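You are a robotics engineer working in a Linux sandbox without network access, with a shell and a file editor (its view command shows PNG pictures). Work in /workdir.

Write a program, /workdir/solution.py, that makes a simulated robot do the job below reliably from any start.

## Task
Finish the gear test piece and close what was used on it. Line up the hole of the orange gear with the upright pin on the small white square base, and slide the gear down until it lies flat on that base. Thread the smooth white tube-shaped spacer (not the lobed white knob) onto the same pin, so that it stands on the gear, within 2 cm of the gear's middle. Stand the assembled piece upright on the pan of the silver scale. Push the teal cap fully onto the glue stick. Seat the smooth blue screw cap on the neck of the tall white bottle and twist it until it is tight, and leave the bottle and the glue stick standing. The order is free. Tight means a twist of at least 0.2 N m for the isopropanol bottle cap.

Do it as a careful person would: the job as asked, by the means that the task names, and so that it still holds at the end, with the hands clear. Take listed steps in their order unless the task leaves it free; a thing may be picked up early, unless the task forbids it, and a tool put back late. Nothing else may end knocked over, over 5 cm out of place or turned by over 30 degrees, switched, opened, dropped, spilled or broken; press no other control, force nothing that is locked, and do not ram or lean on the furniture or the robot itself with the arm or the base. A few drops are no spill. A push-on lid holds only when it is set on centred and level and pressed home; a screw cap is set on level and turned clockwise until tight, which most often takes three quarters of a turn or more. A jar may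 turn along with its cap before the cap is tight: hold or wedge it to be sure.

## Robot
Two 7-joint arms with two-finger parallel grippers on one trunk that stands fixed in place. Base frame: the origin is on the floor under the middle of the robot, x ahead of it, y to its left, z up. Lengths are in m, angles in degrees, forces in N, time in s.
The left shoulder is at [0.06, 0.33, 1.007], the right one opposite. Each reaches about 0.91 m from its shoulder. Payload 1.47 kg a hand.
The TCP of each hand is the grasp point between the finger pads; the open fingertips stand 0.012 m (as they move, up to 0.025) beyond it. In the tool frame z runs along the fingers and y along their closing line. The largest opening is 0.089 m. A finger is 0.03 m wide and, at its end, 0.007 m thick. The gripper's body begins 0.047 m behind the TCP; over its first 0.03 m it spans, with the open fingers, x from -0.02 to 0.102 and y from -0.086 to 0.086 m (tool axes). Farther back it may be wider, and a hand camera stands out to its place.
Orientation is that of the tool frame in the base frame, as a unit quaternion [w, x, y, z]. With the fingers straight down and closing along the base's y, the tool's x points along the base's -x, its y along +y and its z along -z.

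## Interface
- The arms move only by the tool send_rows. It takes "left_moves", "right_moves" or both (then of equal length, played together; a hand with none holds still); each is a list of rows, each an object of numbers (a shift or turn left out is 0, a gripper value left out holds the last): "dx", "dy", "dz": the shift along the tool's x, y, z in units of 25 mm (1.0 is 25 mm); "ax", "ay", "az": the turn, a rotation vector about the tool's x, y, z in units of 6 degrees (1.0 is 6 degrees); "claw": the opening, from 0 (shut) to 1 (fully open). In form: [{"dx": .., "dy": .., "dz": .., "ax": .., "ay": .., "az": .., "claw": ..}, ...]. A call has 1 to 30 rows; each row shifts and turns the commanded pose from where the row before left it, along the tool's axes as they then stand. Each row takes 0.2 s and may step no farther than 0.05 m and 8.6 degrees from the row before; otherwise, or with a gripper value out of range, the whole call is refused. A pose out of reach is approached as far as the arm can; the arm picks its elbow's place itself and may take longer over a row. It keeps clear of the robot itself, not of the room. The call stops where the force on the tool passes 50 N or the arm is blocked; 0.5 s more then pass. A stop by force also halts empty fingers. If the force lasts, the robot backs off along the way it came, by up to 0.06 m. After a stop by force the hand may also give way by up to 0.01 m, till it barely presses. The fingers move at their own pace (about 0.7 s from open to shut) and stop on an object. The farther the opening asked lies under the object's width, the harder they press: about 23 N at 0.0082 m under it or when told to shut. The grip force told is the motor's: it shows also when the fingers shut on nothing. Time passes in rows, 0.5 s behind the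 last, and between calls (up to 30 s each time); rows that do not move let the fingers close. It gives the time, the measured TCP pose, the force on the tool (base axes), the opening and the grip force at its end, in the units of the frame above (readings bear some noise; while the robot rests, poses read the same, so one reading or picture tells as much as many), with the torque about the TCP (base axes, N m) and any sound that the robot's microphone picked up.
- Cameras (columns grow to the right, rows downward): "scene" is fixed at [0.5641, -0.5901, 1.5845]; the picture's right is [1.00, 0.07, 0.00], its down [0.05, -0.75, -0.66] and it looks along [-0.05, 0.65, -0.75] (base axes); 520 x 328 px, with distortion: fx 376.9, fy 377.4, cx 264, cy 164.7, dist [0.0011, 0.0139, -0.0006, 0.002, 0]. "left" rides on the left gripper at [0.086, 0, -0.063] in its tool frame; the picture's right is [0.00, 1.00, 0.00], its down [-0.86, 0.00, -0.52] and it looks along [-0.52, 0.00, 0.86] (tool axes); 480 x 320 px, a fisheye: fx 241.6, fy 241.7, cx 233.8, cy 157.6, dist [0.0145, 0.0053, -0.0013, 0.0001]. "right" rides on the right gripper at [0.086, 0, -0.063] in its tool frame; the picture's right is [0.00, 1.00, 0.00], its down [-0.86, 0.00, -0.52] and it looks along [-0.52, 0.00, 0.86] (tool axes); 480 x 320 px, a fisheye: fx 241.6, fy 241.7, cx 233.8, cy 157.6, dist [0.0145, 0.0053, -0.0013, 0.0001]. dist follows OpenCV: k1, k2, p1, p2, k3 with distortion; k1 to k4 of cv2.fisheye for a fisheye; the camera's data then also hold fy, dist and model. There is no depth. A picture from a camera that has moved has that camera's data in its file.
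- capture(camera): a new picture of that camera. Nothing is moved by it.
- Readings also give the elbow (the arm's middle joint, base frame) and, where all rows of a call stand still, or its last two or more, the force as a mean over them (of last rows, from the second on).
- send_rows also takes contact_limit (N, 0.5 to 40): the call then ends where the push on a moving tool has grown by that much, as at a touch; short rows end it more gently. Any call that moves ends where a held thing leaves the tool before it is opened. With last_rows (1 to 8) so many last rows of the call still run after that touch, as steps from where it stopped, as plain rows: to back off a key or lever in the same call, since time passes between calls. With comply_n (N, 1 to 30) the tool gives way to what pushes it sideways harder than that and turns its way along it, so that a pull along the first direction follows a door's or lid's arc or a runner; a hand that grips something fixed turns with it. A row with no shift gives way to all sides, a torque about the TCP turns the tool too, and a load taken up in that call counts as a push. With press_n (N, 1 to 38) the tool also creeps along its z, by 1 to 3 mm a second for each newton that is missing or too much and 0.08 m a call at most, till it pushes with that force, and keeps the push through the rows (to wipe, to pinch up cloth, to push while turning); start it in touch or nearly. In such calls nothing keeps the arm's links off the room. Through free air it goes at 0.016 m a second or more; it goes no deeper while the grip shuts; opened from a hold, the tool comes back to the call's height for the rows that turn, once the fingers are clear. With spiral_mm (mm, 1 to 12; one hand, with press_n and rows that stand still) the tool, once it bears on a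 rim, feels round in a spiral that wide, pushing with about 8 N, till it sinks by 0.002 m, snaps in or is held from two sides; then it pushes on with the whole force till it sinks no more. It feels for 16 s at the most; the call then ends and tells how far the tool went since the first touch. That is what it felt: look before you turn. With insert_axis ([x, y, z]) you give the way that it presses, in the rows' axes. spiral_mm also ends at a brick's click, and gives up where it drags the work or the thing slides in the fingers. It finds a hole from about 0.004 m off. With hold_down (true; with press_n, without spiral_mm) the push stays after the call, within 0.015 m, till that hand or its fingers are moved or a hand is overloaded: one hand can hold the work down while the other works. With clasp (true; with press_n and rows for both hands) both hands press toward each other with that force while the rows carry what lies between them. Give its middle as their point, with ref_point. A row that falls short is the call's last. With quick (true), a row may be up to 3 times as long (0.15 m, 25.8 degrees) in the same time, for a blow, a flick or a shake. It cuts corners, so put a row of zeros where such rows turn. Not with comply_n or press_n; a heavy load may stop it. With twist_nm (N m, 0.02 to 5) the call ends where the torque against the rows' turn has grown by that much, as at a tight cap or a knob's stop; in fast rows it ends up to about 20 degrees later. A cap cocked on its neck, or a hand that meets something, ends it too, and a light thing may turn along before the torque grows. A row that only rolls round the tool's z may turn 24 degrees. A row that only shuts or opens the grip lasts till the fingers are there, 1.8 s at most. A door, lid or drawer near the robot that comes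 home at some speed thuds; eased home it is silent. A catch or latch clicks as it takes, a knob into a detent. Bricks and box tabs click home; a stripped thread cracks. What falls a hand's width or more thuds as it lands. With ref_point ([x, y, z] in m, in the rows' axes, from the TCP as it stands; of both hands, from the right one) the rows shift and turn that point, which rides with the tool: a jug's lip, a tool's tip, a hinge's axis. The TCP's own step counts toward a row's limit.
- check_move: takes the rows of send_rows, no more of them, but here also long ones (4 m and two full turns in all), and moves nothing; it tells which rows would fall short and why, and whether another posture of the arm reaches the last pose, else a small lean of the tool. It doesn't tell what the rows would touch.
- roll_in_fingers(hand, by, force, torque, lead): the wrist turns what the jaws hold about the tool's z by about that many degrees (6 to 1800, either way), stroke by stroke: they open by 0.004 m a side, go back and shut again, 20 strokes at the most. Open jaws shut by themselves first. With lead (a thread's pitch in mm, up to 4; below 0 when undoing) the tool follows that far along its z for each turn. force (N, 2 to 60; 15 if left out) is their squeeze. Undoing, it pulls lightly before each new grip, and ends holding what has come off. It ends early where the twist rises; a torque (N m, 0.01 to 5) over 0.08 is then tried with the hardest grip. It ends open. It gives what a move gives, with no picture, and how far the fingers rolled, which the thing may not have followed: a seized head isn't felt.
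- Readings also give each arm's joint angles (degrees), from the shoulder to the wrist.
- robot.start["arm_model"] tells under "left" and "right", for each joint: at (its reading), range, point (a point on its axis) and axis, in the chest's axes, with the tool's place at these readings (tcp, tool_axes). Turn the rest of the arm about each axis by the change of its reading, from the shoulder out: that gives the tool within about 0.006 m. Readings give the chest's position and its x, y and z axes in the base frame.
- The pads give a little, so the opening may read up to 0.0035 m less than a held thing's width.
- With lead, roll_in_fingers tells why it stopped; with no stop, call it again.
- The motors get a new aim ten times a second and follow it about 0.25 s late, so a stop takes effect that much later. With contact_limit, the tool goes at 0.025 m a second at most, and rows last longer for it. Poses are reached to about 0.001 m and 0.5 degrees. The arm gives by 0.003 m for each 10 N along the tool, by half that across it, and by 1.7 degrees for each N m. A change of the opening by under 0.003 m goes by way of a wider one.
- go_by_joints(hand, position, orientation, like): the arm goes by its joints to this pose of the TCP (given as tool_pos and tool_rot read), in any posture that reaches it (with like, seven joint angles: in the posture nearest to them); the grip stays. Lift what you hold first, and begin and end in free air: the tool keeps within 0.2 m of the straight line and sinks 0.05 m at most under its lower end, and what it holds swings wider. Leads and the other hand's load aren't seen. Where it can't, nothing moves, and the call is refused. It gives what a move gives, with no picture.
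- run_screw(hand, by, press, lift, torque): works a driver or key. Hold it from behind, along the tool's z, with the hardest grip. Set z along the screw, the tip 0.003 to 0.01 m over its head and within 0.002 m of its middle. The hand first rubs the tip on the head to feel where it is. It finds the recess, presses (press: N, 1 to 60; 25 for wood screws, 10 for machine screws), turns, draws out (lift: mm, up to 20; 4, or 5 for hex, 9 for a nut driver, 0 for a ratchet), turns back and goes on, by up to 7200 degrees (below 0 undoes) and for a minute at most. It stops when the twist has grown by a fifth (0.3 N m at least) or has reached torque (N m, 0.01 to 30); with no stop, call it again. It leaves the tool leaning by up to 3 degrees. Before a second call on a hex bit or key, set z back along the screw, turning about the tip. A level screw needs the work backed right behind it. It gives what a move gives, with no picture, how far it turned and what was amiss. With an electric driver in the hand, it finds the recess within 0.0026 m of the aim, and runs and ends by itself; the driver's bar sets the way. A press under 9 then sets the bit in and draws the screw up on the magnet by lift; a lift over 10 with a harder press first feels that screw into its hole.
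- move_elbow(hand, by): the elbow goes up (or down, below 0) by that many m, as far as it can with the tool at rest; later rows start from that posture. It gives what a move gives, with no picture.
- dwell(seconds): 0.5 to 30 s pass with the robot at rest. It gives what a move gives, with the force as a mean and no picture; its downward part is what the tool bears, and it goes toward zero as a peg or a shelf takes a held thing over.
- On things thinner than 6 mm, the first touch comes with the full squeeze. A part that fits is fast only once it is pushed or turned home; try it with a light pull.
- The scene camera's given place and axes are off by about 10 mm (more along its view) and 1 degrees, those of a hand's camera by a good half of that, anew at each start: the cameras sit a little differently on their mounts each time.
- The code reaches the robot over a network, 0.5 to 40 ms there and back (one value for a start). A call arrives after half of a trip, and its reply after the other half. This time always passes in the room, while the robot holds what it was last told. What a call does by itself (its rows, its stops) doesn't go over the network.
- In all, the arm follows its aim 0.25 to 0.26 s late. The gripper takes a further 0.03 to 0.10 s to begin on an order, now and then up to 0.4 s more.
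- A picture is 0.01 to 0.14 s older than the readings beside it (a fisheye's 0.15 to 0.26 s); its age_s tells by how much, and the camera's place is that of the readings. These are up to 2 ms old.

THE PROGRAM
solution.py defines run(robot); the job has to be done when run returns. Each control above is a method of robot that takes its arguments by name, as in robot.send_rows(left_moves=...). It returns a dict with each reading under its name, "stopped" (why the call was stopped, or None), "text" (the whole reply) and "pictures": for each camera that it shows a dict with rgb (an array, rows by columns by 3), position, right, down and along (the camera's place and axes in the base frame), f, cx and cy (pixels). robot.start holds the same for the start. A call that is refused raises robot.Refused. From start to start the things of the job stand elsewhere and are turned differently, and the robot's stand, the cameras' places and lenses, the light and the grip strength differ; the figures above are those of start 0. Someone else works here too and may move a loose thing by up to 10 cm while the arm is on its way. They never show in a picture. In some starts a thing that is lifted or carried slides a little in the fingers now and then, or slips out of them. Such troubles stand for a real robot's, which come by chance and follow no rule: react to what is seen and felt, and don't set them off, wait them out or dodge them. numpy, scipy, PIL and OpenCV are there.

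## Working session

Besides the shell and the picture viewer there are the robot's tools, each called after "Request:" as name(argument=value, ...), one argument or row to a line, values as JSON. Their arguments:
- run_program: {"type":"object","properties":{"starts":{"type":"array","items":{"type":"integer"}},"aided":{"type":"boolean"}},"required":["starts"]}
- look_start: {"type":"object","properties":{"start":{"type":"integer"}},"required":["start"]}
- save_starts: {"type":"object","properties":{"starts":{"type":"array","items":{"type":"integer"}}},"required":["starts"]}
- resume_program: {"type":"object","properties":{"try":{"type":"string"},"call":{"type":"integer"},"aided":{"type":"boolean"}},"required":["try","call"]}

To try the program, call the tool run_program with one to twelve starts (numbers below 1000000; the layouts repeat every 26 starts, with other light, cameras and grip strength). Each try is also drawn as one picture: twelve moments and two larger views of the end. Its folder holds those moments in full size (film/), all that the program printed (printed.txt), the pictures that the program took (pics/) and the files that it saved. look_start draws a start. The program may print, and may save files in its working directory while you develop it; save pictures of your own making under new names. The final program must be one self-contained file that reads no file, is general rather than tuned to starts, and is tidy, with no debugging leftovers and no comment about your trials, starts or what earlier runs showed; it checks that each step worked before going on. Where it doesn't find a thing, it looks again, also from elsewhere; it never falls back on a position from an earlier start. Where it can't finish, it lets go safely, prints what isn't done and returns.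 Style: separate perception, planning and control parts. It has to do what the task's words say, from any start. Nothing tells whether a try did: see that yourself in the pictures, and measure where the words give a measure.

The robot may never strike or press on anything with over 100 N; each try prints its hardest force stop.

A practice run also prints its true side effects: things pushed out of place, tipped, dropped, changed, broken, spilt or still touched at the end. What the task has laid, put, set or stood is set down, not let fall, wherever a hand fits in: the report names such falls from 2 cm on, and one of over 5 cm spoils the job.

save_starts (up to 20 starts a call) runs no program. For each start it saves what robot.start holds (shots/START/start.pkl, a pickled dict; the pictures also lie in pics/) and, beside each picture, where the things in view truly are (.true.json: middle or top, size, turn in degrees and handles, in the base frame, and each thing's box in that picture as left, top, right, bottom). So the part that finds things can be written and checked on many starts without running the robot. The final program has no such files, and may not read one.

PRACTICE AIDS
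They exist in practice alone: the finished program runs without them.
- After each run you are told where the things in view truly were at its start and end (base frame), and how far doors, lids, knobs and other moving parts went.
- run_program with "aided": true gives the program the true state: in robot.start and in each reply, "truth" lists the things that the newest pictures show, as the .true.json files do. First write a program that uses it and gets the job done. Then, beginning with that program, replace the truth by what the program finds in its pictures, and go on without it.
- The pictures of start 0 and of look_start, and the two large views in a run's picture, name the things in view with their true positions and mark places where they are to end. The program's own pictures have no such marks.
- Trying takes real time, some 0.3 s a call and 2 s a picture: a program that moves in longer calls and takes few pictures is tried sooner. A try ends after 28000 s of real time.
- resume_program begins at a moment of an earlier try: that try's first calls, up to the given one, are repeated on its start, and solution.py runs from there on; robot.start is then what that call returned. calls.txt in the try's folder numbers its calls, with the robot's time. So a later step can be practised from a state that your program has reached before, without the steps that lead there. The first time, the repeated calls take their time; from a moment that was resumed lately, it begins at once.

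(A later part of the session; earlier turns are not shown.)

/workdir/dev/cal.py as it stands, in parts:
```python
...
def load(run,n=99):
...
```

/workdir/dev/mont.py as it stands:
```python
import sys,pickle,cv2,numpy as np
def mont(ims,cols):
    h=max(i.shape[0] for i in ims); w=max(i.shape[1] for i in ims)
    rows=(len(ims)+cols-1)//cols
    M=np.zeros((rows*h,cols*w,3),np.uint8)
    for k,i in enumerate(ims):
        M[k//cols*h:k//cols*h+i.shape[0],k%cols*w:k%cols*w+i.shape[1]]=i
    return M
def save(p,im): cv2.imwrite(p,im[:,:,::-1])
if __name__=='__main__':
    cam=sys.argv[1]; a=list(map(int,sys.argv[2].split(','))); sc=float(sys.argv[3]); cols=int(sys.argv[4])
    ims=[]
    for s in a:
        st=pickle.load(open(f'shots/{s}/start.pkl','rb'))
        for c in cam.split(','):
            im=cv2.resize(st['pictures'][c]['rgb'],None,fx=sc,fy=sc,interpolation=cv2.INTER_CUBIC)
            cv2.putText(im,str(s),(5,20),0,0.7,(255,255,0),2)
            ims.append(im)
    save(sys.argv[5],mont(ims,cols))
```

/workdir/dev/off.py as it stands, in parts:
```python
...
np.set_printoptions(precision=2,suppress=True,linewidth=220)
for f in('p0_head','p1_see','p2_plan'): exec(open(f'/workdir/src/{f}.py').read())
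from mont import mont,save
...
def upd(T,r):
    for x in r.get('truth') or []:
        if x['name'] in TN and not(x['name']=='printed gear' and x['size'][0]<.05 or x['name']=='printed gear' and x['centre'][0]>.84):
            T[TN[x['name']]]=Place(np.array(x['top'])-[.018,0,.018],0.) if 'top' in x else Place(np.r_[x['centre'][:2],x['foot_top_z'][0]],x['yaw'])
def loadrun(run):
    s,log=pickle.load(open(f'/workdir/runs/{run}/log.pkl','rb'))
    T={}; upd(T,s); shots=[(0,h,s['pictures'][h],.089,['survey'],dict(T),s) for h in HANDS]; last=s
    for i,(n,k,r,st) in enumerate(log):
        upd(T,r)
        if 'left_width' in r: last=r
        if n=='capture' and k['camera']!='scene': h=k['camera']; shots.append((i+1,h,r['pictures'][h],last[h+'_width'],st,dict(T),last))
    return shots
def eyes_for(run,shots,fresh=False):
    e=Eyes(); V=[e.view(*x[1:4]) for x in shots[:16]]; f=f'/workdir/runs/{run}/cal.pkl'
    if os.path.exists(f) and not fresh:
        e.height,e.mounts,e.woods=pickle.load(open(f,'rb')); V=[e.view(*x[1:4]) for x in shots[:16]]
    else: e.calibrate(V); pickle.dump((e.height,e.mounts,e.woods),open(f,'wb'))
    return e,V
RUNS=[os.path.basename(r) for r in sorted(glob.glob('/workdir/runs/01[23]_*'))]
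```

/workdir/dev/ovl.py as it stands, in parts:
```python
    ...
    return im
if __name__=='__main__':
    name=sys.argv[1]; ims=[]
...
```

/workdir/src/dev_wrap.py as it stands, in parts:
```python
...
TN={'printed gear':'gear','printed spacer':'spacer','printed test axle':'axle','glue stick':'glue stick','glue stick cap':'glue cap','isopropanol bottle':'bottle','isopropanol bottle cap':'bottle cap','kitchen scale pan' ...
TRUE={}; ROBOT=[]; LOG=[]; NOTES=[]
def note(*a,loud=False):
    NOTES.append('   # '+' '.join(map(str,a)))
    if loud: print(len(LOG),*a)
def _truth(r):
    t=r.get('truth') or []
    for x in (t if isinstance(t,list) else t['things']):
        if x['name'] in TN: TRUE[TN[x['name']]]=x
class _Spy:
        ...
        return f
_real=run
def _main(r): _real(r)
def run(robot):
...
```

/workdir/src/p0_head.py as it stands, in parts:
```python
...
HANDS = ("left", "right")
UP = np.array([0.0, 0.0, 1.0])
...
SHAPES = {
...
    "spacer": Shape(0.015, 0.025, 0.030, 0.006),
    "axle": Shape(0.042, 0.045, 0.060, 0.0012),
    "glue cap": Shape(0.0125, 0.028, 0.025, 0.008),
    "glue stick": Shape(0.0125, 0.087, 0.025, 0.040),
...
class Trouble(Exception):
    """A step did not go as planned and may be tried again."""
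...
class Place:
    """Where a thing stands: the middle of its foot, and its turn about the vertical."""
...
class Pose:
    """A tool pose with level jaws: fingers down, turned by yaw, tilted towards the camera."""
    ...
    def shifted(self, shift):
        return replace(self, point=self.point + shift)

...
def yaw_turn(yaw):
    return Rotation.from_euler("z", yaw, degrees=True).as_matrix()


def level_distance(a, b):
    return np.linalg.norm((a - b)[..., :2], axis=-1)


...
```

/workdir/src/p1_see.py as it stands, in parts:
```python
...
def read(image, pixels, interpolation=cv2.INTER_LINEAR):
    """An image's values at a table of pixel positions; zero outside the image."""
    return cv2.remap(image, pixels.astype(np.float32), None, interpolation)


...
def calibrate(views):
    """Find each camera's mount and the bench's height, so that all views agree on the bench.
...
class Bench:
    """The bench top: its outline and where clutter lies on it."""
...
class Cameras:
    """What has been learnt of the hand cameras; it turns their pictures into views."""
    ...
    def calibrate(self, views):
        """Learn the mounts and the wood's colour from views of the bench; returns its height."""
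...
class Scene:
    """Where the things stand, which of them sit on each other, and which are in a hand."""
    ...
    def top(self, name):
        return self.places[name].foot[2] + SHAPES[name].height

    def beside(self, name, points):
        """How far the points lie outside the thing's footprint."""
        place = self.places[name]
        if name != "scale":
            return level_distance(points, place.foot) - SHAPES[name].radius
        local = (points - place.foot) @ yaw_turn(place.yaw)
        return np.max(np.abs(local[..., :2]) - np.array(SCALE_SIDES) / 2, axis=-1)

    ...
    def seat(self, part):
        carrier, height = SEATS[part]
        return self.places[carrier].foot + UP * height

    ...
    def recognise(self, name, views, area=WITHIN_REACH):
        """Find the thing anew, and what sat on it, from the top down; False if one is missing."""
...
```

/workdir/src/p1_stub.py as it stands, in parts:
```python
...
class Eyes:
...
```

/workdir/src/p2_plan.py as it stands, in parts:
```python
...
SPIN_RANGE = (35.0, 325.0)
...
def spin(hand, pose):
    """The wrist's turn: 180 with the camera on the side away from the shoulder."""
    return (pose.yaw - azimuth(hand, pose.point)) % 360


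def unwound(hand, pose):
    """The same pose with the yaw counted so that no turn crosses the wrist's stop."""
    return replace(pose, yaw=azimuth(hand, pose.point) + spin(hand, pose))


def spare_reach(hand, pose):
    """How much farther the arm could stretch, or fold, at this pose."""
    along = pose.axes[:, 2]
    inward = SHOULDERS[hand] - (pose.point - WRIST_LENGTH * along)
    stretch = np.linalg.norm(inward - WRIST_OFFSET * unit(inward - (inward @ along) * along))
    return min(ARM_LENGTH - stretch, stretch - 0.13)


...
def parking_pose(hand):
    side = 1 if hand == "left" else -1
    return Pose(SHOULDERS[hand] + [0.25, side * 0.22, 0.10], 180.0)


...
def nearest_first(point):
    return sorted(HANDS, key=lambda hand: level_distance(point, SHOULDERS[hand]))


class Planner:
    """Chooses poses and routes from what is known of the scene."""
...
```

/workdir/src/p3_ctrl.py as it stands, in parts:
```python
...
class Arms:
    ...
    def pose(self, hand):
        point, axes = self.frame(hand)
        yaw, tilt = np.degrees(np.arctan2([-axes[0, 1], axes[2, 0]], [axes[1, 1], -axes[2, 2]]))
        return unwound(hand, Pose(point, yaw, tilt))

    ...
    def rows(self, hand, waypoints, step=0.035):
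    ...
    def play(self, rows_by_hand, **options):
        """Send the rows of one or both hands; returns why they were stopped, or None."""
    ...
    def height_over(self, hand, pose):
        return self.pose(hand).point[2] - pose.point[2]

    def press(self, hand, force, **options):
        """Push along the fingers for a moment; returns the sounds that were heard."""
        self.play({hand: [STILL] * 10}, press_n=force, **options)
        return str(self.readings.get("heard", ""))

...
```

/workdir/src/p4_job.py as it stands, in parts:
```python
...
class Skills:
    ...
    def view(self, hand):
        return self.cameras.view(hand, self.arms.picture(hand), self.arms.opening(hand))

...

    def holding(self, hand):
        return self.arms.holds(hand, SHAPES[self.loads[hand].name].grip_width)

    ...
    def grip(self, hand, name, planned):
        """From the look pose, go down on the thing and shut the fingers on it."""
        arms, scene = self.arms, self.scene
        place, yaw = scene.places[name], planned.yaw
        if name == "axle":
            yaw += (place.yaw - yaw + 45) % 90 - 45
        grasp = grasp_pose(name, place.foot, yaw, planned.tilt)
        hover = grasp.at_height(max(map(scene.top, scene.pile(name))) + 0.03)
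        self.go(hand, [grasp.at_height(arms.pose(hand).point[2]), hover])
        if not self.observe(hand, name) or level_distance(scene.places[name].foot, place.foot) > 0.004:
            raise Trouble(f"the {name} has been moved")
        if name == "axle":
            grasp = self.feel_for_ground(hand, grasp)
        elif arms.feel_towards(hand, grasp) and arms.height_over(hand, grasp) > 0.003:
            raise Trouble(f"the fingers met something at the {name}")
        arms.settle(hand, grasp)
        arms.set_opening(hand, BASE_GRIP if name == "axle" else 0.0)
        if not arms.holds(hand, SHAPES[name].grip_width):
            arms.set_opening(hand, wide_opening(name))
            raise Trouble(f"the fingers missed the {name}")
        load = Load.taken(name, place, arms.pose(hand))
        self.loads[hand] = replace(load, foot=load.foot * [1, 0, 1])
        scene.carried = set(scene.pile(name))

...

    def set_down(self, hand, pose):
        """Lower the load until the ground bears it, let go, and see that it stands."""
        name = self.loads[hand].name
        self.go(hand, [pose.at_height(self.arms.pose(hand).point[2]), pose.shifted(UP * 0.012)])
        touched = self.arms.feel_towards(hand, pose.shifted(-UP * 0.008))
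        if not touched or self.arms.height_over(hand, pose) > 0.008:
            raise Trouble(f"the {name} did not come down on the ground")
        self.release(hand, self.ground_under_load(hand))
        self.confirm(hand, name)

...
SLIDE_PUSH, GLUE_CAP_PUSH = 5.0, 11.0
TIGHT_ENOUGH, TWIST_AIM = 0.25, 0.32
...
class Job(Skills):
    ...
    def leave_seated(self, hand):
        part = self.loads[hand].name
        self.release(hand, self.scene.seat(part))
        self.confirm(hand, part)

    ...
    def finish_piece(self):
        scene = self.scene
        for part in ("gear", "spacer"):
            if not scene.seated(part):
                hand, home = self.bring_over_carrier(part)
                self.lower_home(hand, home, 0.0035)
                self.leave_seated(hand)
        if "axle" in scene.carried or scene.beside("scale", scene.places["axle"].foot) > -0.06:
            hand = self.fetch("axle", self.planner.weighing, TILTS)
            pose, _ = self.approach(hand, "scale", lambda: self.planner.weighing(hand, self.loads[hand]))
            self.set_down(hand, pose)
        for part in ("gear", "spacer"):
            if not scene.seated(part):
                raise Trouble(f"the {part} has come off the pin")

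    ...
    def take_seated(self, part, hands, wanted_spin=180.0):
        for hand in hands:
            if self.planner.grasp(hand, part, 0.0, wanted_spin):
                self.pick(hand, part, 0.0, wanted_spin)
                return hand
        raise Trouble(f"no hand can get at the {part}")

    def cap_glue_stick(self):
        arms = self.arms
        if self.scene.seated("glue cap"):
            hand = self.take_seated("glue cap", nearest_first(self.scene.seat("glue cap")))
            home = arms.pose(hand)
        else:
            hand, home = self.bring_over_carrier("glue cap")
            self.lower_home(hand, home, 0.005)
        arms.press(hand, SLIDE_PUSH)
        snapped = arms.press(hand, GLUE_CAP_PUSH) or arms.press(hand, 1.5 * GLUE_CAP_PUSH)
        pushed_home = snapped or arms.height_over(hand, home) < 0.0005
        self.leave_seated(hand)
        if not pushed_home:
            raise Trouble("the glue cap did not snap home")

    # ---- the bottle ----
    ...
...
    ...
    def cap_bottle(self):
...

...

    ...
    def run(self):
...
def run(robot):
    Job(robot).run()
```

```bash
            self.arms.move({hand: route + [parking_pose(hand)]}, 0.025)

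    def turn_cap(self, hand, angle):
        """Turn clockwise about the bottle's axis, pressing lightly; returns whether it got hard."""
        start, axis = self.arms.pose(hand), self.scene.places["bottle"].foot
        angle = min(angle, spin(hand, start) - SPIN_RANGE[0])
        route = [Pose(axis + yaw_turn(-turn) @ (start.point - axis), start.yaw - turn)
                 for turn in np.linspace(0.0, angle, int(angle / 7) + 2)[1:]]
        return bool(self.arms.play({hand: self.arms.rows(hand, route)},
                                   press_n=SLIDE_PUSH, twist_nm=TWIST_AIM))

    def tighten(self, hand):
        """Turn on while the wrist allows; returns whether the cap bears the twist that is asked."""
        for _ in range(4):
            if not self.turn_cap(hand, 360.0):
                return False
            if self.arms.twist(hand) > TIGHT_ENOUGH:
                return True
        return False

    def cap_bottle(self):
        def usable(hand):
            return self.planner.holds(other_hand(hand))

        def plan(hand):
            return self.planner.grasp(hand, "bottle cap", 0.0, FULL_SPIN)

        if not self.scene.seated("bottle cap"):
            hand, home = self.bring_over_carrier("bottle cap", usable)
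            self.lower_home(hand, home, 0.005)
            self.turn_cap(hand, THREAD_START)
            self.leave_seated(hand)
        hands = [hand for hand in nearest_first(self.scene.seat("bottle cap")) if plan(hand) and usable(hand)]
        if not hands:
            self.relocate("bottle")
            raise Trouble("the bottle had to be moved to be held")
        hand = hands[0]
        self.park(other_hand(hand))
        self.arms.set_opening(hand, wide_opening("bottle cap"))
        for _ in range(4):
            if not self.holder:
                self.approach(hand, "bottle cap", lambda: plan(hand))
                self.hold_bottle(other_hand(hand))
            self.grip(hand, "bottle cap", self.approach(hand, "bottle cap", lambda: plan(hand))[0])
            tight = self.tighten(hand)
            self.release(hand, self.scene.seat("bottle cap"))
            if tight:
                self.free_bottle()
                return self.confirm(hand, "bottle cap")
        raise Trouble("the bottle cap does not get tight")

    # ---- the whole ----

    def recover(self):
        """Let go of what stands by itself, and take note of anything that has been lost."""
        for hand, load in self.loads.items():
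            if load and self.scene.seated(load.name):
                self.release(hand, self.scene.seat(load.name))
        self.free_bottle()
        self.note_lost_loads()

    def attempt(self, step, things):
        """Try a step until it works; after repeated trouble all its things are sought anew."""
        for count in range(ATTEMPTS):
            try:
                self.recover()
                if count and count % 3 == 0:
                    self.doubtful |= set(things)
                for name in things:
                    if name in self.doubtful and name not in self.scene.carried:
                        self.search(name)
                step()
                return True
            except Trouble as trouble:
                print(f"Trouble: {trouble}")
        return False

    def withdraw(self):
        """Put down whatever is still held and take both hands out of the way."""
        for action in (self.recover, self.unload, *(partial(self.park, hand) for hand in HANDS)):
            try:
                action()
            except Trouble as trouble:
                print(f"Trouble: {trouble}")

    def run(self):
        steps = (("the test piece, assembled and on the scale", self.finish_piece,
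                  ("scale", "axle", "gear", "spacer")),
                 ("the cap on the glue stick", self.cap_glue_stick, ("glue cap", "glue stick")),
                 ("the cap tight on the bottle", self.cap_bottle, ("bottle cap", "bottle")))
        try:
            self.survey()
        except Trouble as trouble:
            print(f"Nothing is done, as the bench could not be surveyed: {trouble}")
            return
        for title, step, things in steps:
            print(f"{'Done' if self.attempt(step, things) else 'Not done'}: {title}")
        self.withdraw()


def run(robot):
    Job(robot).run()
E
sed -i 's/from functools import cached_property, lru_cache/from functools import cached_property, lru_cache, partial/' src/p0_head.py
python - <<'E'
s=open('/workdir/src/p2_plan.py').read()
s=s.replace('''    def best(''','''    def lifted_clear(self, pose, load):
        """The pose, raised as far as it takes to keep well away from everything."""
        higher = [pose.shifted(UP * rise) for rise in np.arange(0.0, 0.16, 0.02)]
        return max(higher, key=lambda pose: self.clearance([pose], FULL_OPENING, load))

    def best(''')
open('/workdir/src/p2_plan.py','w').write(s)
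E
cat > dev/build.sh <<'E'
#!/bin/sh
cd /workdir/src
if [ "$1" = final ]; then cat p0_head.py p1_see.py p2_plan.py p3_ctrl.py p4_job.py > ../solution.py
else cat p0_head.py p1_see.py p2_plan.py p3_ctrl.py p4_job.py dev_wrap.py > ../solution.py; fi
python -c "import ast;ast.parse(open('/workdir/solution.py').read())"; python -m pyflakes ../solution.py 2>/dev/null; wc -l ../solution.py
E
chmod +x dev/build.sh; dev/build.sh
```

```text
1584 ../solution.py
```

```bash
cd /workdir; python - <<'E'
s=open('src/p4_job.py').read()
s=s.replace('''        if "axle" in scene.carried or scene.beside("scale", scene.places["axle"].foot) > -0.06:
''','''        if scene.carried or level_distance(scene.places["axle"].foot, scene.places["scale"].foot) > 0.025:
''')
s=s.replace('''        snapped = arms.press(hand, GLUE_CAP_PUSH) or arms.press(hand, 1.5 * GLUE_CAP_PUSH)
        pushed_home = snapped or arms.height_over(hand, home) < 0.0005
        self.leave_seated(hand)
        if not pushed_home:
            raise Trouble("the glue cap did not snap home")
''','''        snapped = arms.press(hand, GLUE_CAP_PUSH) or arms.press(hand, 1.6 * GLUE_CAP_PUSH)
        if not snapped and arms.height_over(hand, home) > 0.002:
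            raise Trouble("the glue cap did not go home")
        self.leave_seated(hand)
''')
a=s.index('    def turn_cap('); b=s.index('    def cap_bottle(')
s=s[:a]+'''    def turn_cap(self, hand, angle, twist=TWIST_AIM, step=7.0):
        """Turn clockwise about the bottle's axis, pressing lightly; returns whether it got hard."""
        start, axis = self.arms.pose(hand), self.scene.places["bottle"].foot
        angle = min(angle, spin(hand, start) - SPIN_RANGE[0])
        route = [Pose(axis + yaw_turn(-turn) @ (start.point - axis), start.yaw - turn)
                 for turn in np.arange(step, angle, step)]
        return bool(route and self.arms.play({hand: self.arms.rows(hand, route)},
                                             press_n=SLIDE_PUSH, twist_nm=twist))

    def tighten(self, hand):
        """Turn on while the wrist allows; returns whether the cap bears the twist that is asked."""
        hard = self.turn_cap(hand, 360.0)
        for _ in range(3):
            if not hard:
                break
            twist = self.arms.twist(hand)
            if twist > TIGHT_ENOUGH:
                return True
            hard = self.turn_cap(hand, 60.0, TWIST_AIM + 0.04 - twist, 2.0)
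        return False

'''+s[b:]
open('src/p4_job.py','w').write(s)

s=open('src/dev_wrap.py').read()
s=s.replace('''        if x['name'] in TN: TRUE[TN[x['name']]]=x''','''        if x['name'] in TN and not(x['name']=='printed gear' and (x['size'][0]<.045 or x['centre'][0]>.84)): TRUE[TN[x['name']]]=x''')
s=s.replace("_real=run\n",'''_ml=measure_load
def measure_load(load,view):
    n=_ml(load,view); t=TRUE.get(load.name)
    if t:
        f=(np.r_[t['centre'][:2],t['foot_top_z'][0]]-view.tool_point)@view.tool_axes
        note('in hand',load.name,'change',(n.foot-load.foot)*1e3,'true',(f-load.foot)*1e3,t['tilt'],loud=abs(n.foot-load.foot)[[0,2]].max()>.0015)
    else: note('in hand',load.name,'change',(n.foot-load.foot)*1e3,loud=abs(n.foot-load.foot)[[0,2]].max()>.0015)
    return n
_me=measure
def measure(name,foot,views,reach,covers=()):
    p,q=_me(name,foot,views,reach,covers); note('measure',name,len(views),f'q {q:.2f}',(p.foot*1e3).round(1),(p.foot-foot)[:2]*1e3,loud=reach==.008 and q<.62)
    return p,q
_pr=print
def print(*a):
    NOTES.append('   ! '+' '.join(map(str,a)))
    if not str(a[0]).startswith('Done'): _pr(len(LOG),*a)
_real=run
''').replace("    if loud: print(len(LOG),*a)","    if loud: _pr(len(LOG),*a)")
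open('src/dev_wrap.py','w').write(s)
E
dev/build.sh
```

```text
1602 ../solution.py
```

Request:
run_program(
  starts=[1,21],
  aided=true,
)

```text
start 1: the program ran to its end; ended at 29 s after 35 calls; force stops 0; side effects: none; picture: runs/015_start1/film.png
truly, at the start (base frame, m): printed gear middle [0.515, 0.195, 0.768], turned -104.0 degrees; test axle foot top [0.578, -0.022, 0.767], turned 98.0 degrees; printed spacer middle [0.372, -0.197, 0.772], turned 132.0 degrees; printed test axle middle [0.578, -0.022, 0.782], turned 98.0 degrees; kitchen scale pan top [0.758, -0.1, 0.778], turned -90.0 degrees; glue stick middle [0.414, 0.387, 0.803], turned -96.0 degrees; isopropanol bottle middle [0.454, 0.068, 0.851], turned 177.0 degrees; isopropanol bottle cap middle [0.5, -0.2, 0.768], turned -90.0 degrees; glue stick cap middle [0.45, 0.28, 0.774], turned -90.0 degrees; kitchen scale tare button middle [0.654, -0.155, 0.779], slid to -0.0 (shut 0.0, open 0.002); printed knob middle [0.66, -0.23, 0.772], turned 12.0 degrees
truly, at the end (base frame, m): printed gear middle [0.515, 0.195, 0.768], turned -104.0 degrees; test axle foot top [0.578, -0.022, 0.767], turned 98.0 degrees; printed spacer middle [0.372, -0.197, 0.772], turned 132.0 degrees; printed test axle middle [0.578, -0.022, 0.782], turned 98.0 degrees; kitchen scale pan top [0.758, -0.1, 0.778], turned -90.0 degrees; glue stick middle [0.414, 0.387, 0.803], turned -96.0 degrees; isopropanol bottle middle [0.454, 0.068, 0.851], turned 177.0 degrees; glue stick cap middle [0.45, 0.28, 0.774], turned -90.0 degrees; isopropanol bottle cap middle [0.5, -0.2, 0.768], turned -90.0 degrees; sponge middle [0.65, 0.19, 0.776]; kitchen scale tare button middle [0.654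, -0.155, 0.779], slid to -0.0 (shut 0.0, open 0.002); printed knob middle [0.66, -0.23, 0.772], turned 12.0 degrees; usb stick middle [0.625, 0.34, 0.764], turned -70.0 degrees; peeled brim middle [0.735, 0.235, 0.76], turned -162.0 degrees; kitchen scale middle [0.74, -0.1, 0.769], turned -90.0 degrees; cleaning cloth middle [0.715, -0.385, 0.763], its own corners [[0.634, -0.314, 0.761], [0.633, -0.32, 0.763], [0.637, -0.319, 0.764], [0.641, -0.316, 0.766]], 27% lying open
truly, parts that move: kitchen scale tare button slides from 0 (shut) to 2 (open) mm: -0 at the start, -0 to -0 on the way, -0 at the end
35 tion.py", line 1548, in run
    Job(robot).run()
    ~~~~~~~~~~~~~~^^
  File "solution.py", line 1538, in run
    self.survey()
    ~~~~~~~~~~~^^
  File "solution.py", line 1109, in survey
    missing = [name for name in names if not scene.recognise(name, views)]
                                             ~~~~~~~~~~~~~~~^^^^^^^^^^^^^
  File "solution.py", line 682, in recognise
    found[sought] = place = self.find(sought, views, WORK_AREA if name == "scale" else area)
                            ~~~~~~~~~^^^^^^^^^^^^^^^^^^^^^^^^^^^^^^^^^^^^^^^^^^^^^^^^^^^^^^^
  File "solution.py", line 661, in find
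    grounds = [self.height] + [self.top("scale")] * ("scale" in self.places and name != "scale")
                               ~~~~~~~~^^^^^^^^^
  File "solution.py", line 619, in top
    return self.places[name].foot[2] + SHAPES[name].height
           ~~~~~~~~~~~^^^^^^
KeyError: 'scale'

start 21: the program ran to its end; ended at 29 s after 35 calls; force stops 0; side effects: none; picture: runs/015_start21/film.png
truly, at the start (base frame, m): printed gear middle [0.484, 0.293, 0.768], turned 81.0 degrees; test axle foot top [0.599, 0.287, 0.767], turned 14.0 degrees; printed spacer middle [0.621, 0.157, 0.772], turned -154.0 degrees; printed test axle middle [0.599, 0.287, 0.782], turned 14.0 degrees; kitchen scale pan top [0.808, -0.15, 0.778], turned -90.0 degrees; glue stick middle [0.626, 0.061, 0.803], turned 91.0 degrees; isopropanol bottle middle [0.584, -0.364, 0.851], turned 103.0 degrees; isopropanol bottle cap middle [0.55, -0.25, 0.768], turned -90.0 degrees; glue stick cap middle [0.5, 0.23, 0.774], turned -90.0 degrees; kitchen scale tare button middle [0.704, -0.205, 0.779], slid to -0.0 (shut 0.0, open 0.002); printed knob middle [0.71, -0.28, 0.772], turned 12.0 degrees
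truly, at the end (base frame, m): printed gear middle [0.484, 0.293, 0.768], turned 81.0 degrees; test axle foot top [0.599, 0.287, 0.767], turned 14.0 degrees; printed spacer middle [0.621, 0.157, 0.772], turned -154.0 degrees; printed test axle middle [0.599, 0.287, 0.782], turned 14.0 degrees; kitchen scale pan top [0.808, -0.15, 0.778], turned -90.0 degrees; glue stick middle [0.626, 0.061, 0.803], turned 91.0 degrees; isopropanol bottle middle [0.584, -0.364, 0.851], turned 103.0 degrees; glue stick cap middle [0.5, 0.23, 0.774], turned -90.0 degrees; isopropanol bottle cap middle [0.55, -0.25, 0.768], turned -90.0 degrees; usb stick middle [0.675, 0.29, 0.764], turned -70.0 degrees; kitchen scale tare button middle [0.704, -0.205, 0.779], slid to -0.0 (shut 0.0, open 0.002); sponge middle [0.7, 0.14, 0.776]; printed knob middle [0.71, -0.28, 0.772], turned 12.0 degrees; sanding block middle [0.685, 0.47, 0.775], turned -95.0 degrees; peeled brim middle [0.785, 0.185, 0.76], turned -162.0 degrees; kitchen scale middle [0.79, -0.15, 0.769], turned -90.0 degrees
truly, parts that move: kitchen scale tare button slides from 0 (shut) to 2 (open) mm: -0 at the start, -0 to -0 on the way, -0 at the end
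35 tion.py", line 1548, in run
    Job(robot).run()
    ~~~~~~~~~~~~~~^^
  File "solution.py", line 1538, in run
    self.survey()
    ~~~~~~~~~~~^^
  File "solution.py", line 1109, in survey
    missing = [name for name in names if not scene.recognise(name, views)]
                                             ~~~~~~~~~~~~~~~^^^^^^^^^^^^^
  File "solution.py", line 682, in recognise
    found[sought] = place = self.find(sought, views, WORK_AREA if name == "scale" else area)
                            ~~~~~~~~~^^^^^^^^^^^^^^^^^^^^^^^^^^^^^^^^^^^^^^^^^^^^^^^^^^^^^^^
  File "solution.py", line 661, in find
    grounds = [self.height] + [self.top("scale")] * ("scale" in self.places and name != "scale")
                               ~~~~~~~~^^^^^^^^^
  File "solution.py", line 619, in top
    return self.places[name].foot[2] + SHAPES[name].height
           ~~~~~~~~~~~^^^^^^
KeyError: 'scale'
```

```bash
cd /workdir; python - <<'E'
s=open('src/p1_see.py').read()
s=s.replace('''        grounds = [self.height] + [self.top("scale")] * ("scale" in self.places and name != "scale")
''','''        grounds = [self.height] + [self.height + SHAPES["scale"].height] * (name != "scale")
''')
open('src/p1_see.py','w').write(s)
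s=open('dev/off.py').read()
s=s.replace("e=Eyes()","e=Cameras()").replace("else: e.calibrate(V);","else: e.height=e.calibrate(V);")
s=s.replace("('p0_head','p1_see','p2_plan')","('p0_head','p1_see','p2_plan','p3_ctrl','p4_job')")
open('dev/off.py','w').write(s)
E
cd dev; cat > t1.py <<'E'
from off import *
from multiprocessing import Pool
def one(run):
    cv2.setNumThreads(1)
    shots=loadrun(run); t=time.time(); e,V=eyes_for(run,shots,'fresh' in sys.argv); T=shots[15][5]; sc=Scene(e.height); out=run
    for n in sorted(SHAPES,key=lambda n:n!='scale'):
        if not sc.recognise(n,V): out+=f' [{n} NONE]'
        elif n in T and np.linalg.norm(sc.places[n].foot-T[n].foot)>.003: out+=f' [{n} {(sc.places[n].foot-T[n].foot)*1e3}]'
    sc.bench=Bench(sc.height,V,sc.places); pickle.dump(sc,open(f'/workdir/runs/{run}/scene.pkl','wb'))
    return out+f' {time.time()-t:.0f}s'
if __name__=='__main__':
    with Pool(2) as p: print(*p.imap(one,[a for a in sys.argv[1:] if '_' in a] or RUNS),sep=' | ')
E
OMP_NUM_THREADS=1 python t1.py
cat > t5.py <<'E'
# planning-only simulation of the job over the layouts (optionally with one thing moved)
from off import *
import json,copy
base=pickle.load(open('../runs/013_start3/scene.pkl','rb'))
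def layout(s):
    T={}
    for k in (s,s+26,s-26):
        for f in glob.glob(f'../shots/{k}/pics/*.true.json'):
            t=json.load(open(f)); upd(T,{'truth':t if isinstance(t,list) else t['things']})
    sc=copy.deepcopy(base); d=(T['scale'].foot-base.places['scale'].foot)*[1,1,0]
    old=dict(sc.places); sc.places.clear(); sc.bench.grid=sc.bench.grid+d.astype(np.float32); sc.height=.76
    for n in SHAPES: sc.places[n]=T.get(n) or Place(old[n].foot+d)
    return sc
class FakeArms:
    def __init__(s): s.p={h:parking_pose(h) for h in HANDS}; s.o={h:.089 for h in HANDS}; s.t=0; s.bad=[]
    def pose(s,h): return unwound(h,s.p[h])
    def opening(s,h): return s.o[h]
    def set_opening(s,h,o): s.o[h]=max(o,.03)
    def holds(s,h,w): return True
    def move(s,routes,step=0):
        for h,r in routes.items():
            if min(spare_reach(h,p) for p in r)<-.002: s.bad.append('reach')
            s.p[h]=r[-1]
    def rows(s,h,r,step=0): return r
    def play(s,d,**k):
        for h,r in d.items(): s.p[h]=r[-1]
        return 'twist_nm' in k
    def settle(s,h,p): s.p[h]=p
    def feel_towards(s,h,p):
        st=sys._getframe(1).f_code.co_name; d={'set_down':.008,'lower_home':.006,'feel_for_ground':.006}.get(st,0); s.p[h]=p.shifted(UP*d); return d>0
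    def height_over(s,h,p): return s.p[h].point[2]-p.point[2]
    def press(s,*a,**k): return 'snap'
    def twist(s,h): return .3
    def can_follow(s,h,r): return True
    def __getattr__(s,n): raise AttributeError(n)
class FakeJob(Job):
    def __init__(s,sc):
        s.arms=FakeArms(); s.scene=sc; s.planner=Planner(sc); s.loads=dict.fromkeys(HANDS); s.doubtful=set(); s.holder=None; s.ev=[]
    def survey(s): pass
    def view(s,h): return 1
    def observe(s,h,n): return 1
    def search(s,n): s.doubtful.discard(n)
    def grip(s,h,n,p): s.ev.append(f"{h[0].upper()}:{n}"+(f"@{p.tilt:.0f}" if p.tilt else '')); super().grip(h,n,p)
    def put_aside(s,h,hs): s.ev[-1]+='*'; super().put_aside(h,hs)
import off; off.measure_load=lambda l,v:l
def sim(sc):
    out=[]; off.print=lambda *a: out.append(a[0]) if not a[0].startswith('Done') else None
    j=FakeJob(sc); j.run(); return j.ev,sorted(set(out)),j.arms.bad
if __name__=='__main__':
    for s in range(1,27): print(s,*sim(layout(s)),flush=True)
E
OMP_NUM_THREADS=1 python t5.py | sed "s/'//g"
```

```text
012_start0 12s | 012_start5 18s | 013_start1 13s | 013_start2 15s | 013_start21 13s | 013_start24 13s | 013_start3 12s | 013_start4 9s | 013_start6 11s | 013_start7 12s | 013_start8 10s | 013_start9 17s
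1 [L:gear, R:spacer, R:axle@12, L:glue cap, R:bottle cap, L:bottle cap] [] []
2 [L:gear, L:spacer, R:axle, L:glue cap, R:bottle cap, R:bottle cap] [] []
3 [L:gear, L:spacer, R:axle@22, L:glue cap, R:bottle cap*, L:bottle cap, L:bottle cap] [] []
4 [L:gear, L:spacer, L:axle*, R:axle@12, L:glue cap, R:bottle cap, R:bottle cap] [] []
5 [R:gear, L:spacer, R:axle, L:glue cap, R:bottle cap@22*, R:bottle cap, R:bottle cap] [] []
6 [L:gear, R:spacer, R:axle, L:glue cap, R:bottle cap, L:bottle cap] [] []
7 [L:gear, L:spacer, R:axle@22, L:glue cap, R:bottle cap@12*, R:bottle cap, R:bottle cap] [] []
8 [L:gear, R:spacer, R:axle@12, L:glue cap, R:bottle cap, R:bottle cap] [] []
9 [L:gear, R:spacer, R:axle@12, L:glue cap, R:bottle cap@12*, R:bottle cap, R:bottle cap] [] []
10 [R:gear, L:spacer, R:axle@12, L:glue cap, R:bottle cap, R:bottle cap] [] []
11 [L:gear, R:spacer, R:axle@12, L:glue cap, R:bottle cap, R:bottle cap] [] []
12 [L:gear, R:spacer, R:axle@12, L:glue cap, R:bottle cap, R:bottle cap] [] []
13 [L:gear, L:spacer, R:axle@12, L:glue cap, R:bottle cap, R:bottle cap] [] []
14 [L:gear, L:spacer, R:axle@12, L:glue cap, R:bottle cap, R:bottle cap] [] []
15 [L:gear, L:spacer, R:axle, L:glue cap, R:bottle cap, R:bottle cap] [] []
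16 [L:bottle*, L:gear, R:spacer, R:axle@12, L:glue cap, R:bottle cap, R:bottle cap] [] []
17 [L:gear, R:spacer, R:axle@12, L:glue cap, R:bottle cap, R:bottle cap] [] []
18 [R:gear, R:spacer, R:axle@12, L:glue cap, R:bottle cap, R:bottle cap] [] []
19 [L:gear, R:spacer, R:axle@12, L:glue cap, R:bottle cap, R:bottle cap] [] []
20 [L:gear, L:spacer, L:axle@12, L:glue cap, R:bottle cap@22*, R:bottle cap, R:bottle cap] [] []
21 [L:gear, L:spacer, L:axle*, R:axle@12, L:glue cap, R:bottle cap, R:bottle cap] [] []
22 [L:gear, L:spacer@12*, R:spacer, R:axle, L:glue cap, R:bottle cap, L:bottle cap] [] []
23 [L:gear, L:spacer, R:axle@12, L:glue cap, R:bottle cap, R:bottle cap] [] []
24 [L:gear, R:spacer, R:axle, L:glue cap, R:bottle cap, R:bottle cap] [] []
25 [R:gear, R:spacer, R:axle, L:glue cap, R:bottle cap@12*, R:bottle cap, R:bottle cap] [] []
26 [L:gear, L:spacer, R:axle@22, L:glue cap, R:bottle cap@12*, R:bottle cap, R:bottle cap] [] []
```

```bash
cd /workdir; python - <<'E'
s=open('src/p4_job.py').read()
s=s.replace('''        hands = [hand for hand in nearest_first(self.scene.seat("bottle cap")) if plan(hand) and usable(hand)]
''','''        hands = [hand for hand in self.nearest_hands("bottle") if plan(hand) and usable(hand)]
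''')
s=s.replace('''self.take_seated("glue cap", nearest_first(self.scene.seat("glue cap")))''','''self.take_seated("glue cap", self.nearest_hands("glue stick"))''')
s=s.replace('''    def holding(self, hand):''','''    def nearest_hands(self, name):
        foot = self.scene.places[name].foot
        return sorted(HANDS, key=lambda hand: level_distance(self.arms.pose(hand).point, foot))

    def holding(self, hand):''')
open('src/p4_job.py','w').write(s)
E
dev/build.sh
```

```text
1606 ../solution.py
```

Request:
run_program(
  starts=[21,16],
  aided=true,
)

```text
start 21: the program ran to its end; ended at 601 s after 433 calls; force stops 0; side effects: none; picture: runs/016_start21/film.png
truly, at the start (base frame, m): printed gear middle [0.484, 0.293, 0.768], turned 81.0 degrees; test axle foot top [0.599, 0.287, 0.767], turned 14.0 degrees; printed spacer middle [0.621, 0.157, 0.772], turned -154.0 degrees; printed test axle middle [0.599, 0.287, 0.782], turned 14.0 degrees; kitchen scale pan top [0.808, -0.15, 0.778], turned -90.0 degrees; glue stick middle [0.626, 0.061, 0.803], turned 91.0 degrees; isopropanol bottle middle [0.584, -0.364, 0.851], turned 103.0 degrees; isopropanol bottle cap middle [0.55, -0.25, 0.768], turned -90.0 degrees; glue stick cap middle [0.5, 0.23, 0.774], turned -90.0 degrees; kitchen scale tare button middle [0.704, -0.205, 0.779], slid to -0.0 (shut 0.0, open 0.002); printed knob middle [0.71, -0.28, 0.772], turned 12.0 degrees
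truly, at the end (base frame, m): printed gear middle [0.79, -0.15, 0.794], turned 128.0 degrees; test axle foot top [0.789, -0.15, 0.785], turned 10.0 degrees; printed spacer middle [0.789, -0.15, 0.814], turned -171.0 degrees; printed test axle middle [0.789, -0.15, 0.8], turned 10.0 degrees; kitchen scale pan top [0.808, -0.15, 0.778], turned -90.0 degrees; glue stick middle [0.627, 0.06, 0.803], turned 91.0 degrees; isopropanol bottle middle [0.589, -0.364, 0.851], turned 82.0 degrees; isopropanol bottle cap middle [0.589, -0.364, 0.939], turned 13.0 degrees
truly, parts that move: kitchen scale tare button slides from 0 (shut) to 2 (open) mm: -0 at the start, -0 to -0 on the way, -0 at the end; filament dryer key slides from 0 (shut) to 3 (open) mm: -0 at the start, -0 to -0 on the way, -0 at the end
79 in hand spacer change [-1.92  0.51  1.09] true [-0.61 -1.02 -0.7 ] 0
117 Trouble: the move was stopped: stopped in row 8 (left hand): the held thing left the tool; the commanded pose is now the measured one
141 Trouble: the move was stopped: stopped in row 8 (left hand): the held thing left the tool; the commanded pose is now the measured one
195 measure axle 1 q 0.07 [ 798.6 -142.6  777.6] [9.57 7.45]
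195 Trouble: the axle is not where it was put
246 Trouble: the axle is nowhere to be seen
292 Trouble: the axle is nowhere to be seen
389 measure bottle cap 1 q 0.50 [ 589.5 -367.6  931.6] [ 0.49 -0.21]
416 measure bottle cap 1 q 0.60 [ 589.5 -363.5  931.6] [-0.35  1.57]

start 16: the program ran to its end; ended at 395 s after 276 calls; force stops 0; side effects: none; picture: runs/016_start16/film.png
truly, at the start (base frame, m): printed gear middle [0.521, 0.274, 0.768], turned 30.0 degrees; test axle foot top [0.464, 0.141, 0.767], turned 7.0 degrees; printed spacer middle [0.446, -0.13, 0.772], turned -112.0 degrees; printed test axle middle [0.464, 0.141, 0.782], turned 7.0 degrees; kitchen scale pan top [0.758, -0.05, 0.778], turned -90.0 degrees; glue stick middle [0.438, 0.389, 0.803], turned 107.0 degrees; isopropanol bottle middle [0.442, 0.05, 0.851], turned 105.0 degrees; glue stick cap middle [0.45, 0.33, 0.774], turned -90.0 degrees; isopropanol bottle cap middle [0.5, -0.15, 0.768], turned -90.0 degrees; kitchen scale tare button middle [0.654, -0.105, 0.779], slid to -0.0 (shut 0.0, open 0.002); sponge middle [0.65, 0.24, 0.776]; usb stick middle [0.625, 0.39, 0.764], turned -70.0 degrees
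truly, at the end (base frame, m): printed gear middle [0.74, -0.05, 0.794], turned -29.0 degrees; test axle foot top [0.74, -0.049, 0.785], turned 20.0 degrees; printed spacer middle [0.74, -0.048, 0.814], turned -82.0 degrees; printed test axle middle [0.74, -0.049, 0.8], turned 20.0 degrees; kitchen scale pan top [0.758, -0.05, 0.778], turned -90.0 degrees; glue stick middle [0.44, 0.389, 0.803], turned 107.0 degrees; isopropanol bottle middle [0.52, 0.001, 0.851], turned 91.0 degrees; glue stick cap middle [0.44, 0.389, 0.842], turned 0.0 degrees
truly, parts that move: kitchen scale tare button slides from 0 (shut) to 2 (open) mm: -0 at the start, -0 to -0 on the way, -0 at the end
84 measure spacer 1 q 0.07 [ 437.9 -135.8  759.9] [-7.96 -5.3 ]
142 measure axle 1 q 0.07 [744.9 -41.8 777.9] [5.69 8.33]
142 Trouble: the axle is not where it was put
166 in hand glue cap change [-2.    0.28  1.1 ] true [ 0.2  -0.81  0.29] 0
```

```bash
cd /workdir && ls && wc -l src/*.py && cat src/p0_head.py && cat dev/build.sh
```

```text
dev
pics
runs
shots
solution.py
src
start0
view
   54 src/dev_wrap.py
  150 src/p0_head.py
  546 src/p1_see.py
   29 src/p1_stub.py
  243 src/p2_plan.py
  129 src/p3_ctrl.py
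  484 src/p4_job.py
 1635 total
"""Finish the gear test piece, stand it on the scale, cap the glue stick and the bottle.

Perception finds the things in the hand cameras' pictures, planning chooses hands, grasps
and routes, control moves the arms, and the job strings the checked steps together.
Lengths are in m, angles in degrees, forces in N.
"""
from dataclasses import dataclass, replace
from functools import cached_property, lru_cache, partial
from itertools import combinations, product

import cv2
import numpy as np
from scipy import ndimage
from scipy.optimize import least_squares
from scipy.spatial.transform import Rotation

# --------------------------------------------------------------------------------------
# Common ground: the things of the job and a little geometry
# --------------------------------------------------------------------------------------

HANDS = ("left", "right")
UP = np.array([0.0, 0.0, 1.0])
NOMINAL_BENCH_HEIGHT = 0.76
FULL_OPENING = 0.089


@dataclass(frozen=True)
class Shape:
    """A thing's size, and how wide it is and how far above its foot the fingers take it."""
    radius: float
    height: float
    grip_width: float = 0.0
    grip_above: float = 0.0


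SHAPES = {
    "gear": Shape(0.027, 0.016, 0.053, 0.003),
    "spacer": Shape(0.015, 0.025, 0.030, 0.006),
    "axle": Shape(0.042, 0.045, 0.060, 0.0012),
    "glue cap": Shape(0.0125, 0.028, 0.025, 0.008),
    "glue stick": Shape(0.0125, 0.087, 0.025, 0.040),
    "bottle cap": Shape(0.017, 0.016, 0.034, 0.003),
    "bottle": Shape(0.035, 0.183, 0.029, 0.168),
    "scale": Shape(0.139, 0.018),
}
BASE_SIDE, BASE_HEIGHT = 0.060, 0.007
SCALE_SIDES = (0.22, 0.17)

# Each part's carrier, and the height of the part's foot over the carrier's when it is home.
SEATS = {
    "gear": ("axle", BASE_HEIGHT),
    "spacer": ("axle", BASE_HEIGHT + SHAPES["gear"].height),
    "glue cap": ("glue stick", 0.068),
    "bottle cap": ("bottle", 0.172),
}


class Trouble(Exception):
    """A step did not go as planned and may be tried again."""


@dataclass(frozen=True)
class Place:
    """Where a thing stands: the middle of its foot, and its turn about the vertical."""
    foot: np.ndarray
    yaw: float = 0.0


@dataclass(frozen=True)
class Pose:
    """A tool pose with level jaws: fingers down, turned by yaw, tilted towards the camera."""
    point: np.ndarray
    yaw: float
    tilt: float = 0.0

    @cached_property
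    def axes(self):
        return Rotation.from_euler("ZY", [self.yaw, 180.0 + self.tilt], degrees=True).as_matrix()

    def shifted(self, shift):
        return replace(self, point=self.point + shift)

    def at_height(self, height):
        return self.shifted(UP * (height - self.point[2]))

    def towards(self, other, share):
        return Pose(self.point + share * (other.point - self.point),
                    self.yaw + share * (other.yaw - self.yaw),
                    self.tilt + share * (other.tilt - self.tilt))


@dataclass(frozen=True)
class Load:
    """What a hand holds: its foot in the tool frame, and the tool's tilt and yaw against it."""
    name: str
    foot: np.ndarray
    tilt: float = 0.0
    turn: float = 0.0

    @classmethod
    def taken(cls, name, place, grasp):
        return cls(name, (place.foot - grasp.point) @ grasp.axes, grasp.tilt, place.yaw - grasp.yaw)

    def pose_for(self, foot, yaw):
        pose = Pose(foot, yaw, self.tilt)
        return pose.shifted(-pose.axes @ self.foot)

    def place_at(self, pose):
        return Place(pose.point + pose.axes @ self.foot, pose.yaw + self.turn)

    @property
    def below(self):
        return self.pose_for(np.zeros(3), 0.0).point[2]

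    @property
    def points(self):
        return self.foot + circle(SHAPES[self.name].radius, 12) @ Pose(UP, 0.0, self.tilt).axes


def unit(vectors):
    return vectors / np.maximum(np.linalg.norm(vectors, axis=-1, keepdims=True), 1e-12)


def heading(angle):
    """The level unit vectors at these angles from the base's x."""
    angle = np.radians(angle)
    return np.stack([np.cos(angle), np.sin(angle), np.zeros_like(angle)], -1)


def circle(radius, count=36):
    return radius * heading(np.arange(count) * 360.0 / count)


def yaw_turn(yaw):
    return Rotation.from_euler("z", yaw, degrees=True).as_matrix()


def level_distance(a, b):
    return np.linalg.norm((a - b)[..., :2], axis=-1)


def other_hand(hand):
    return HANDS[1 - HANDS.index(hand)]


def fingertip_length(opening):
    """How far the fingertips stand beyond the TCP; they swing forward as they shut."""
    return np.sqrt(0.055 ** 2 - (opening / 2 - 0.009) ** 2) - 0.0298


#!/bin/sh
cd /workdir/src
if [ "$1" = final ]; then cat p0_head.py p1_see.py p2_plan.py p3_ctrl.py p4_job.py > ../solution.py
else cat p0_head.py p1_see.py p2_plan.py p3_ctrl.py p4_job.py dev_wrap.py > ../solution.py; fi
python -c "import ast;ast.parse(open('/workdir/solution.py').read())"; python -m pyflakes ../solution.py 2>/dev/null; wc -l ../solution.py
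```

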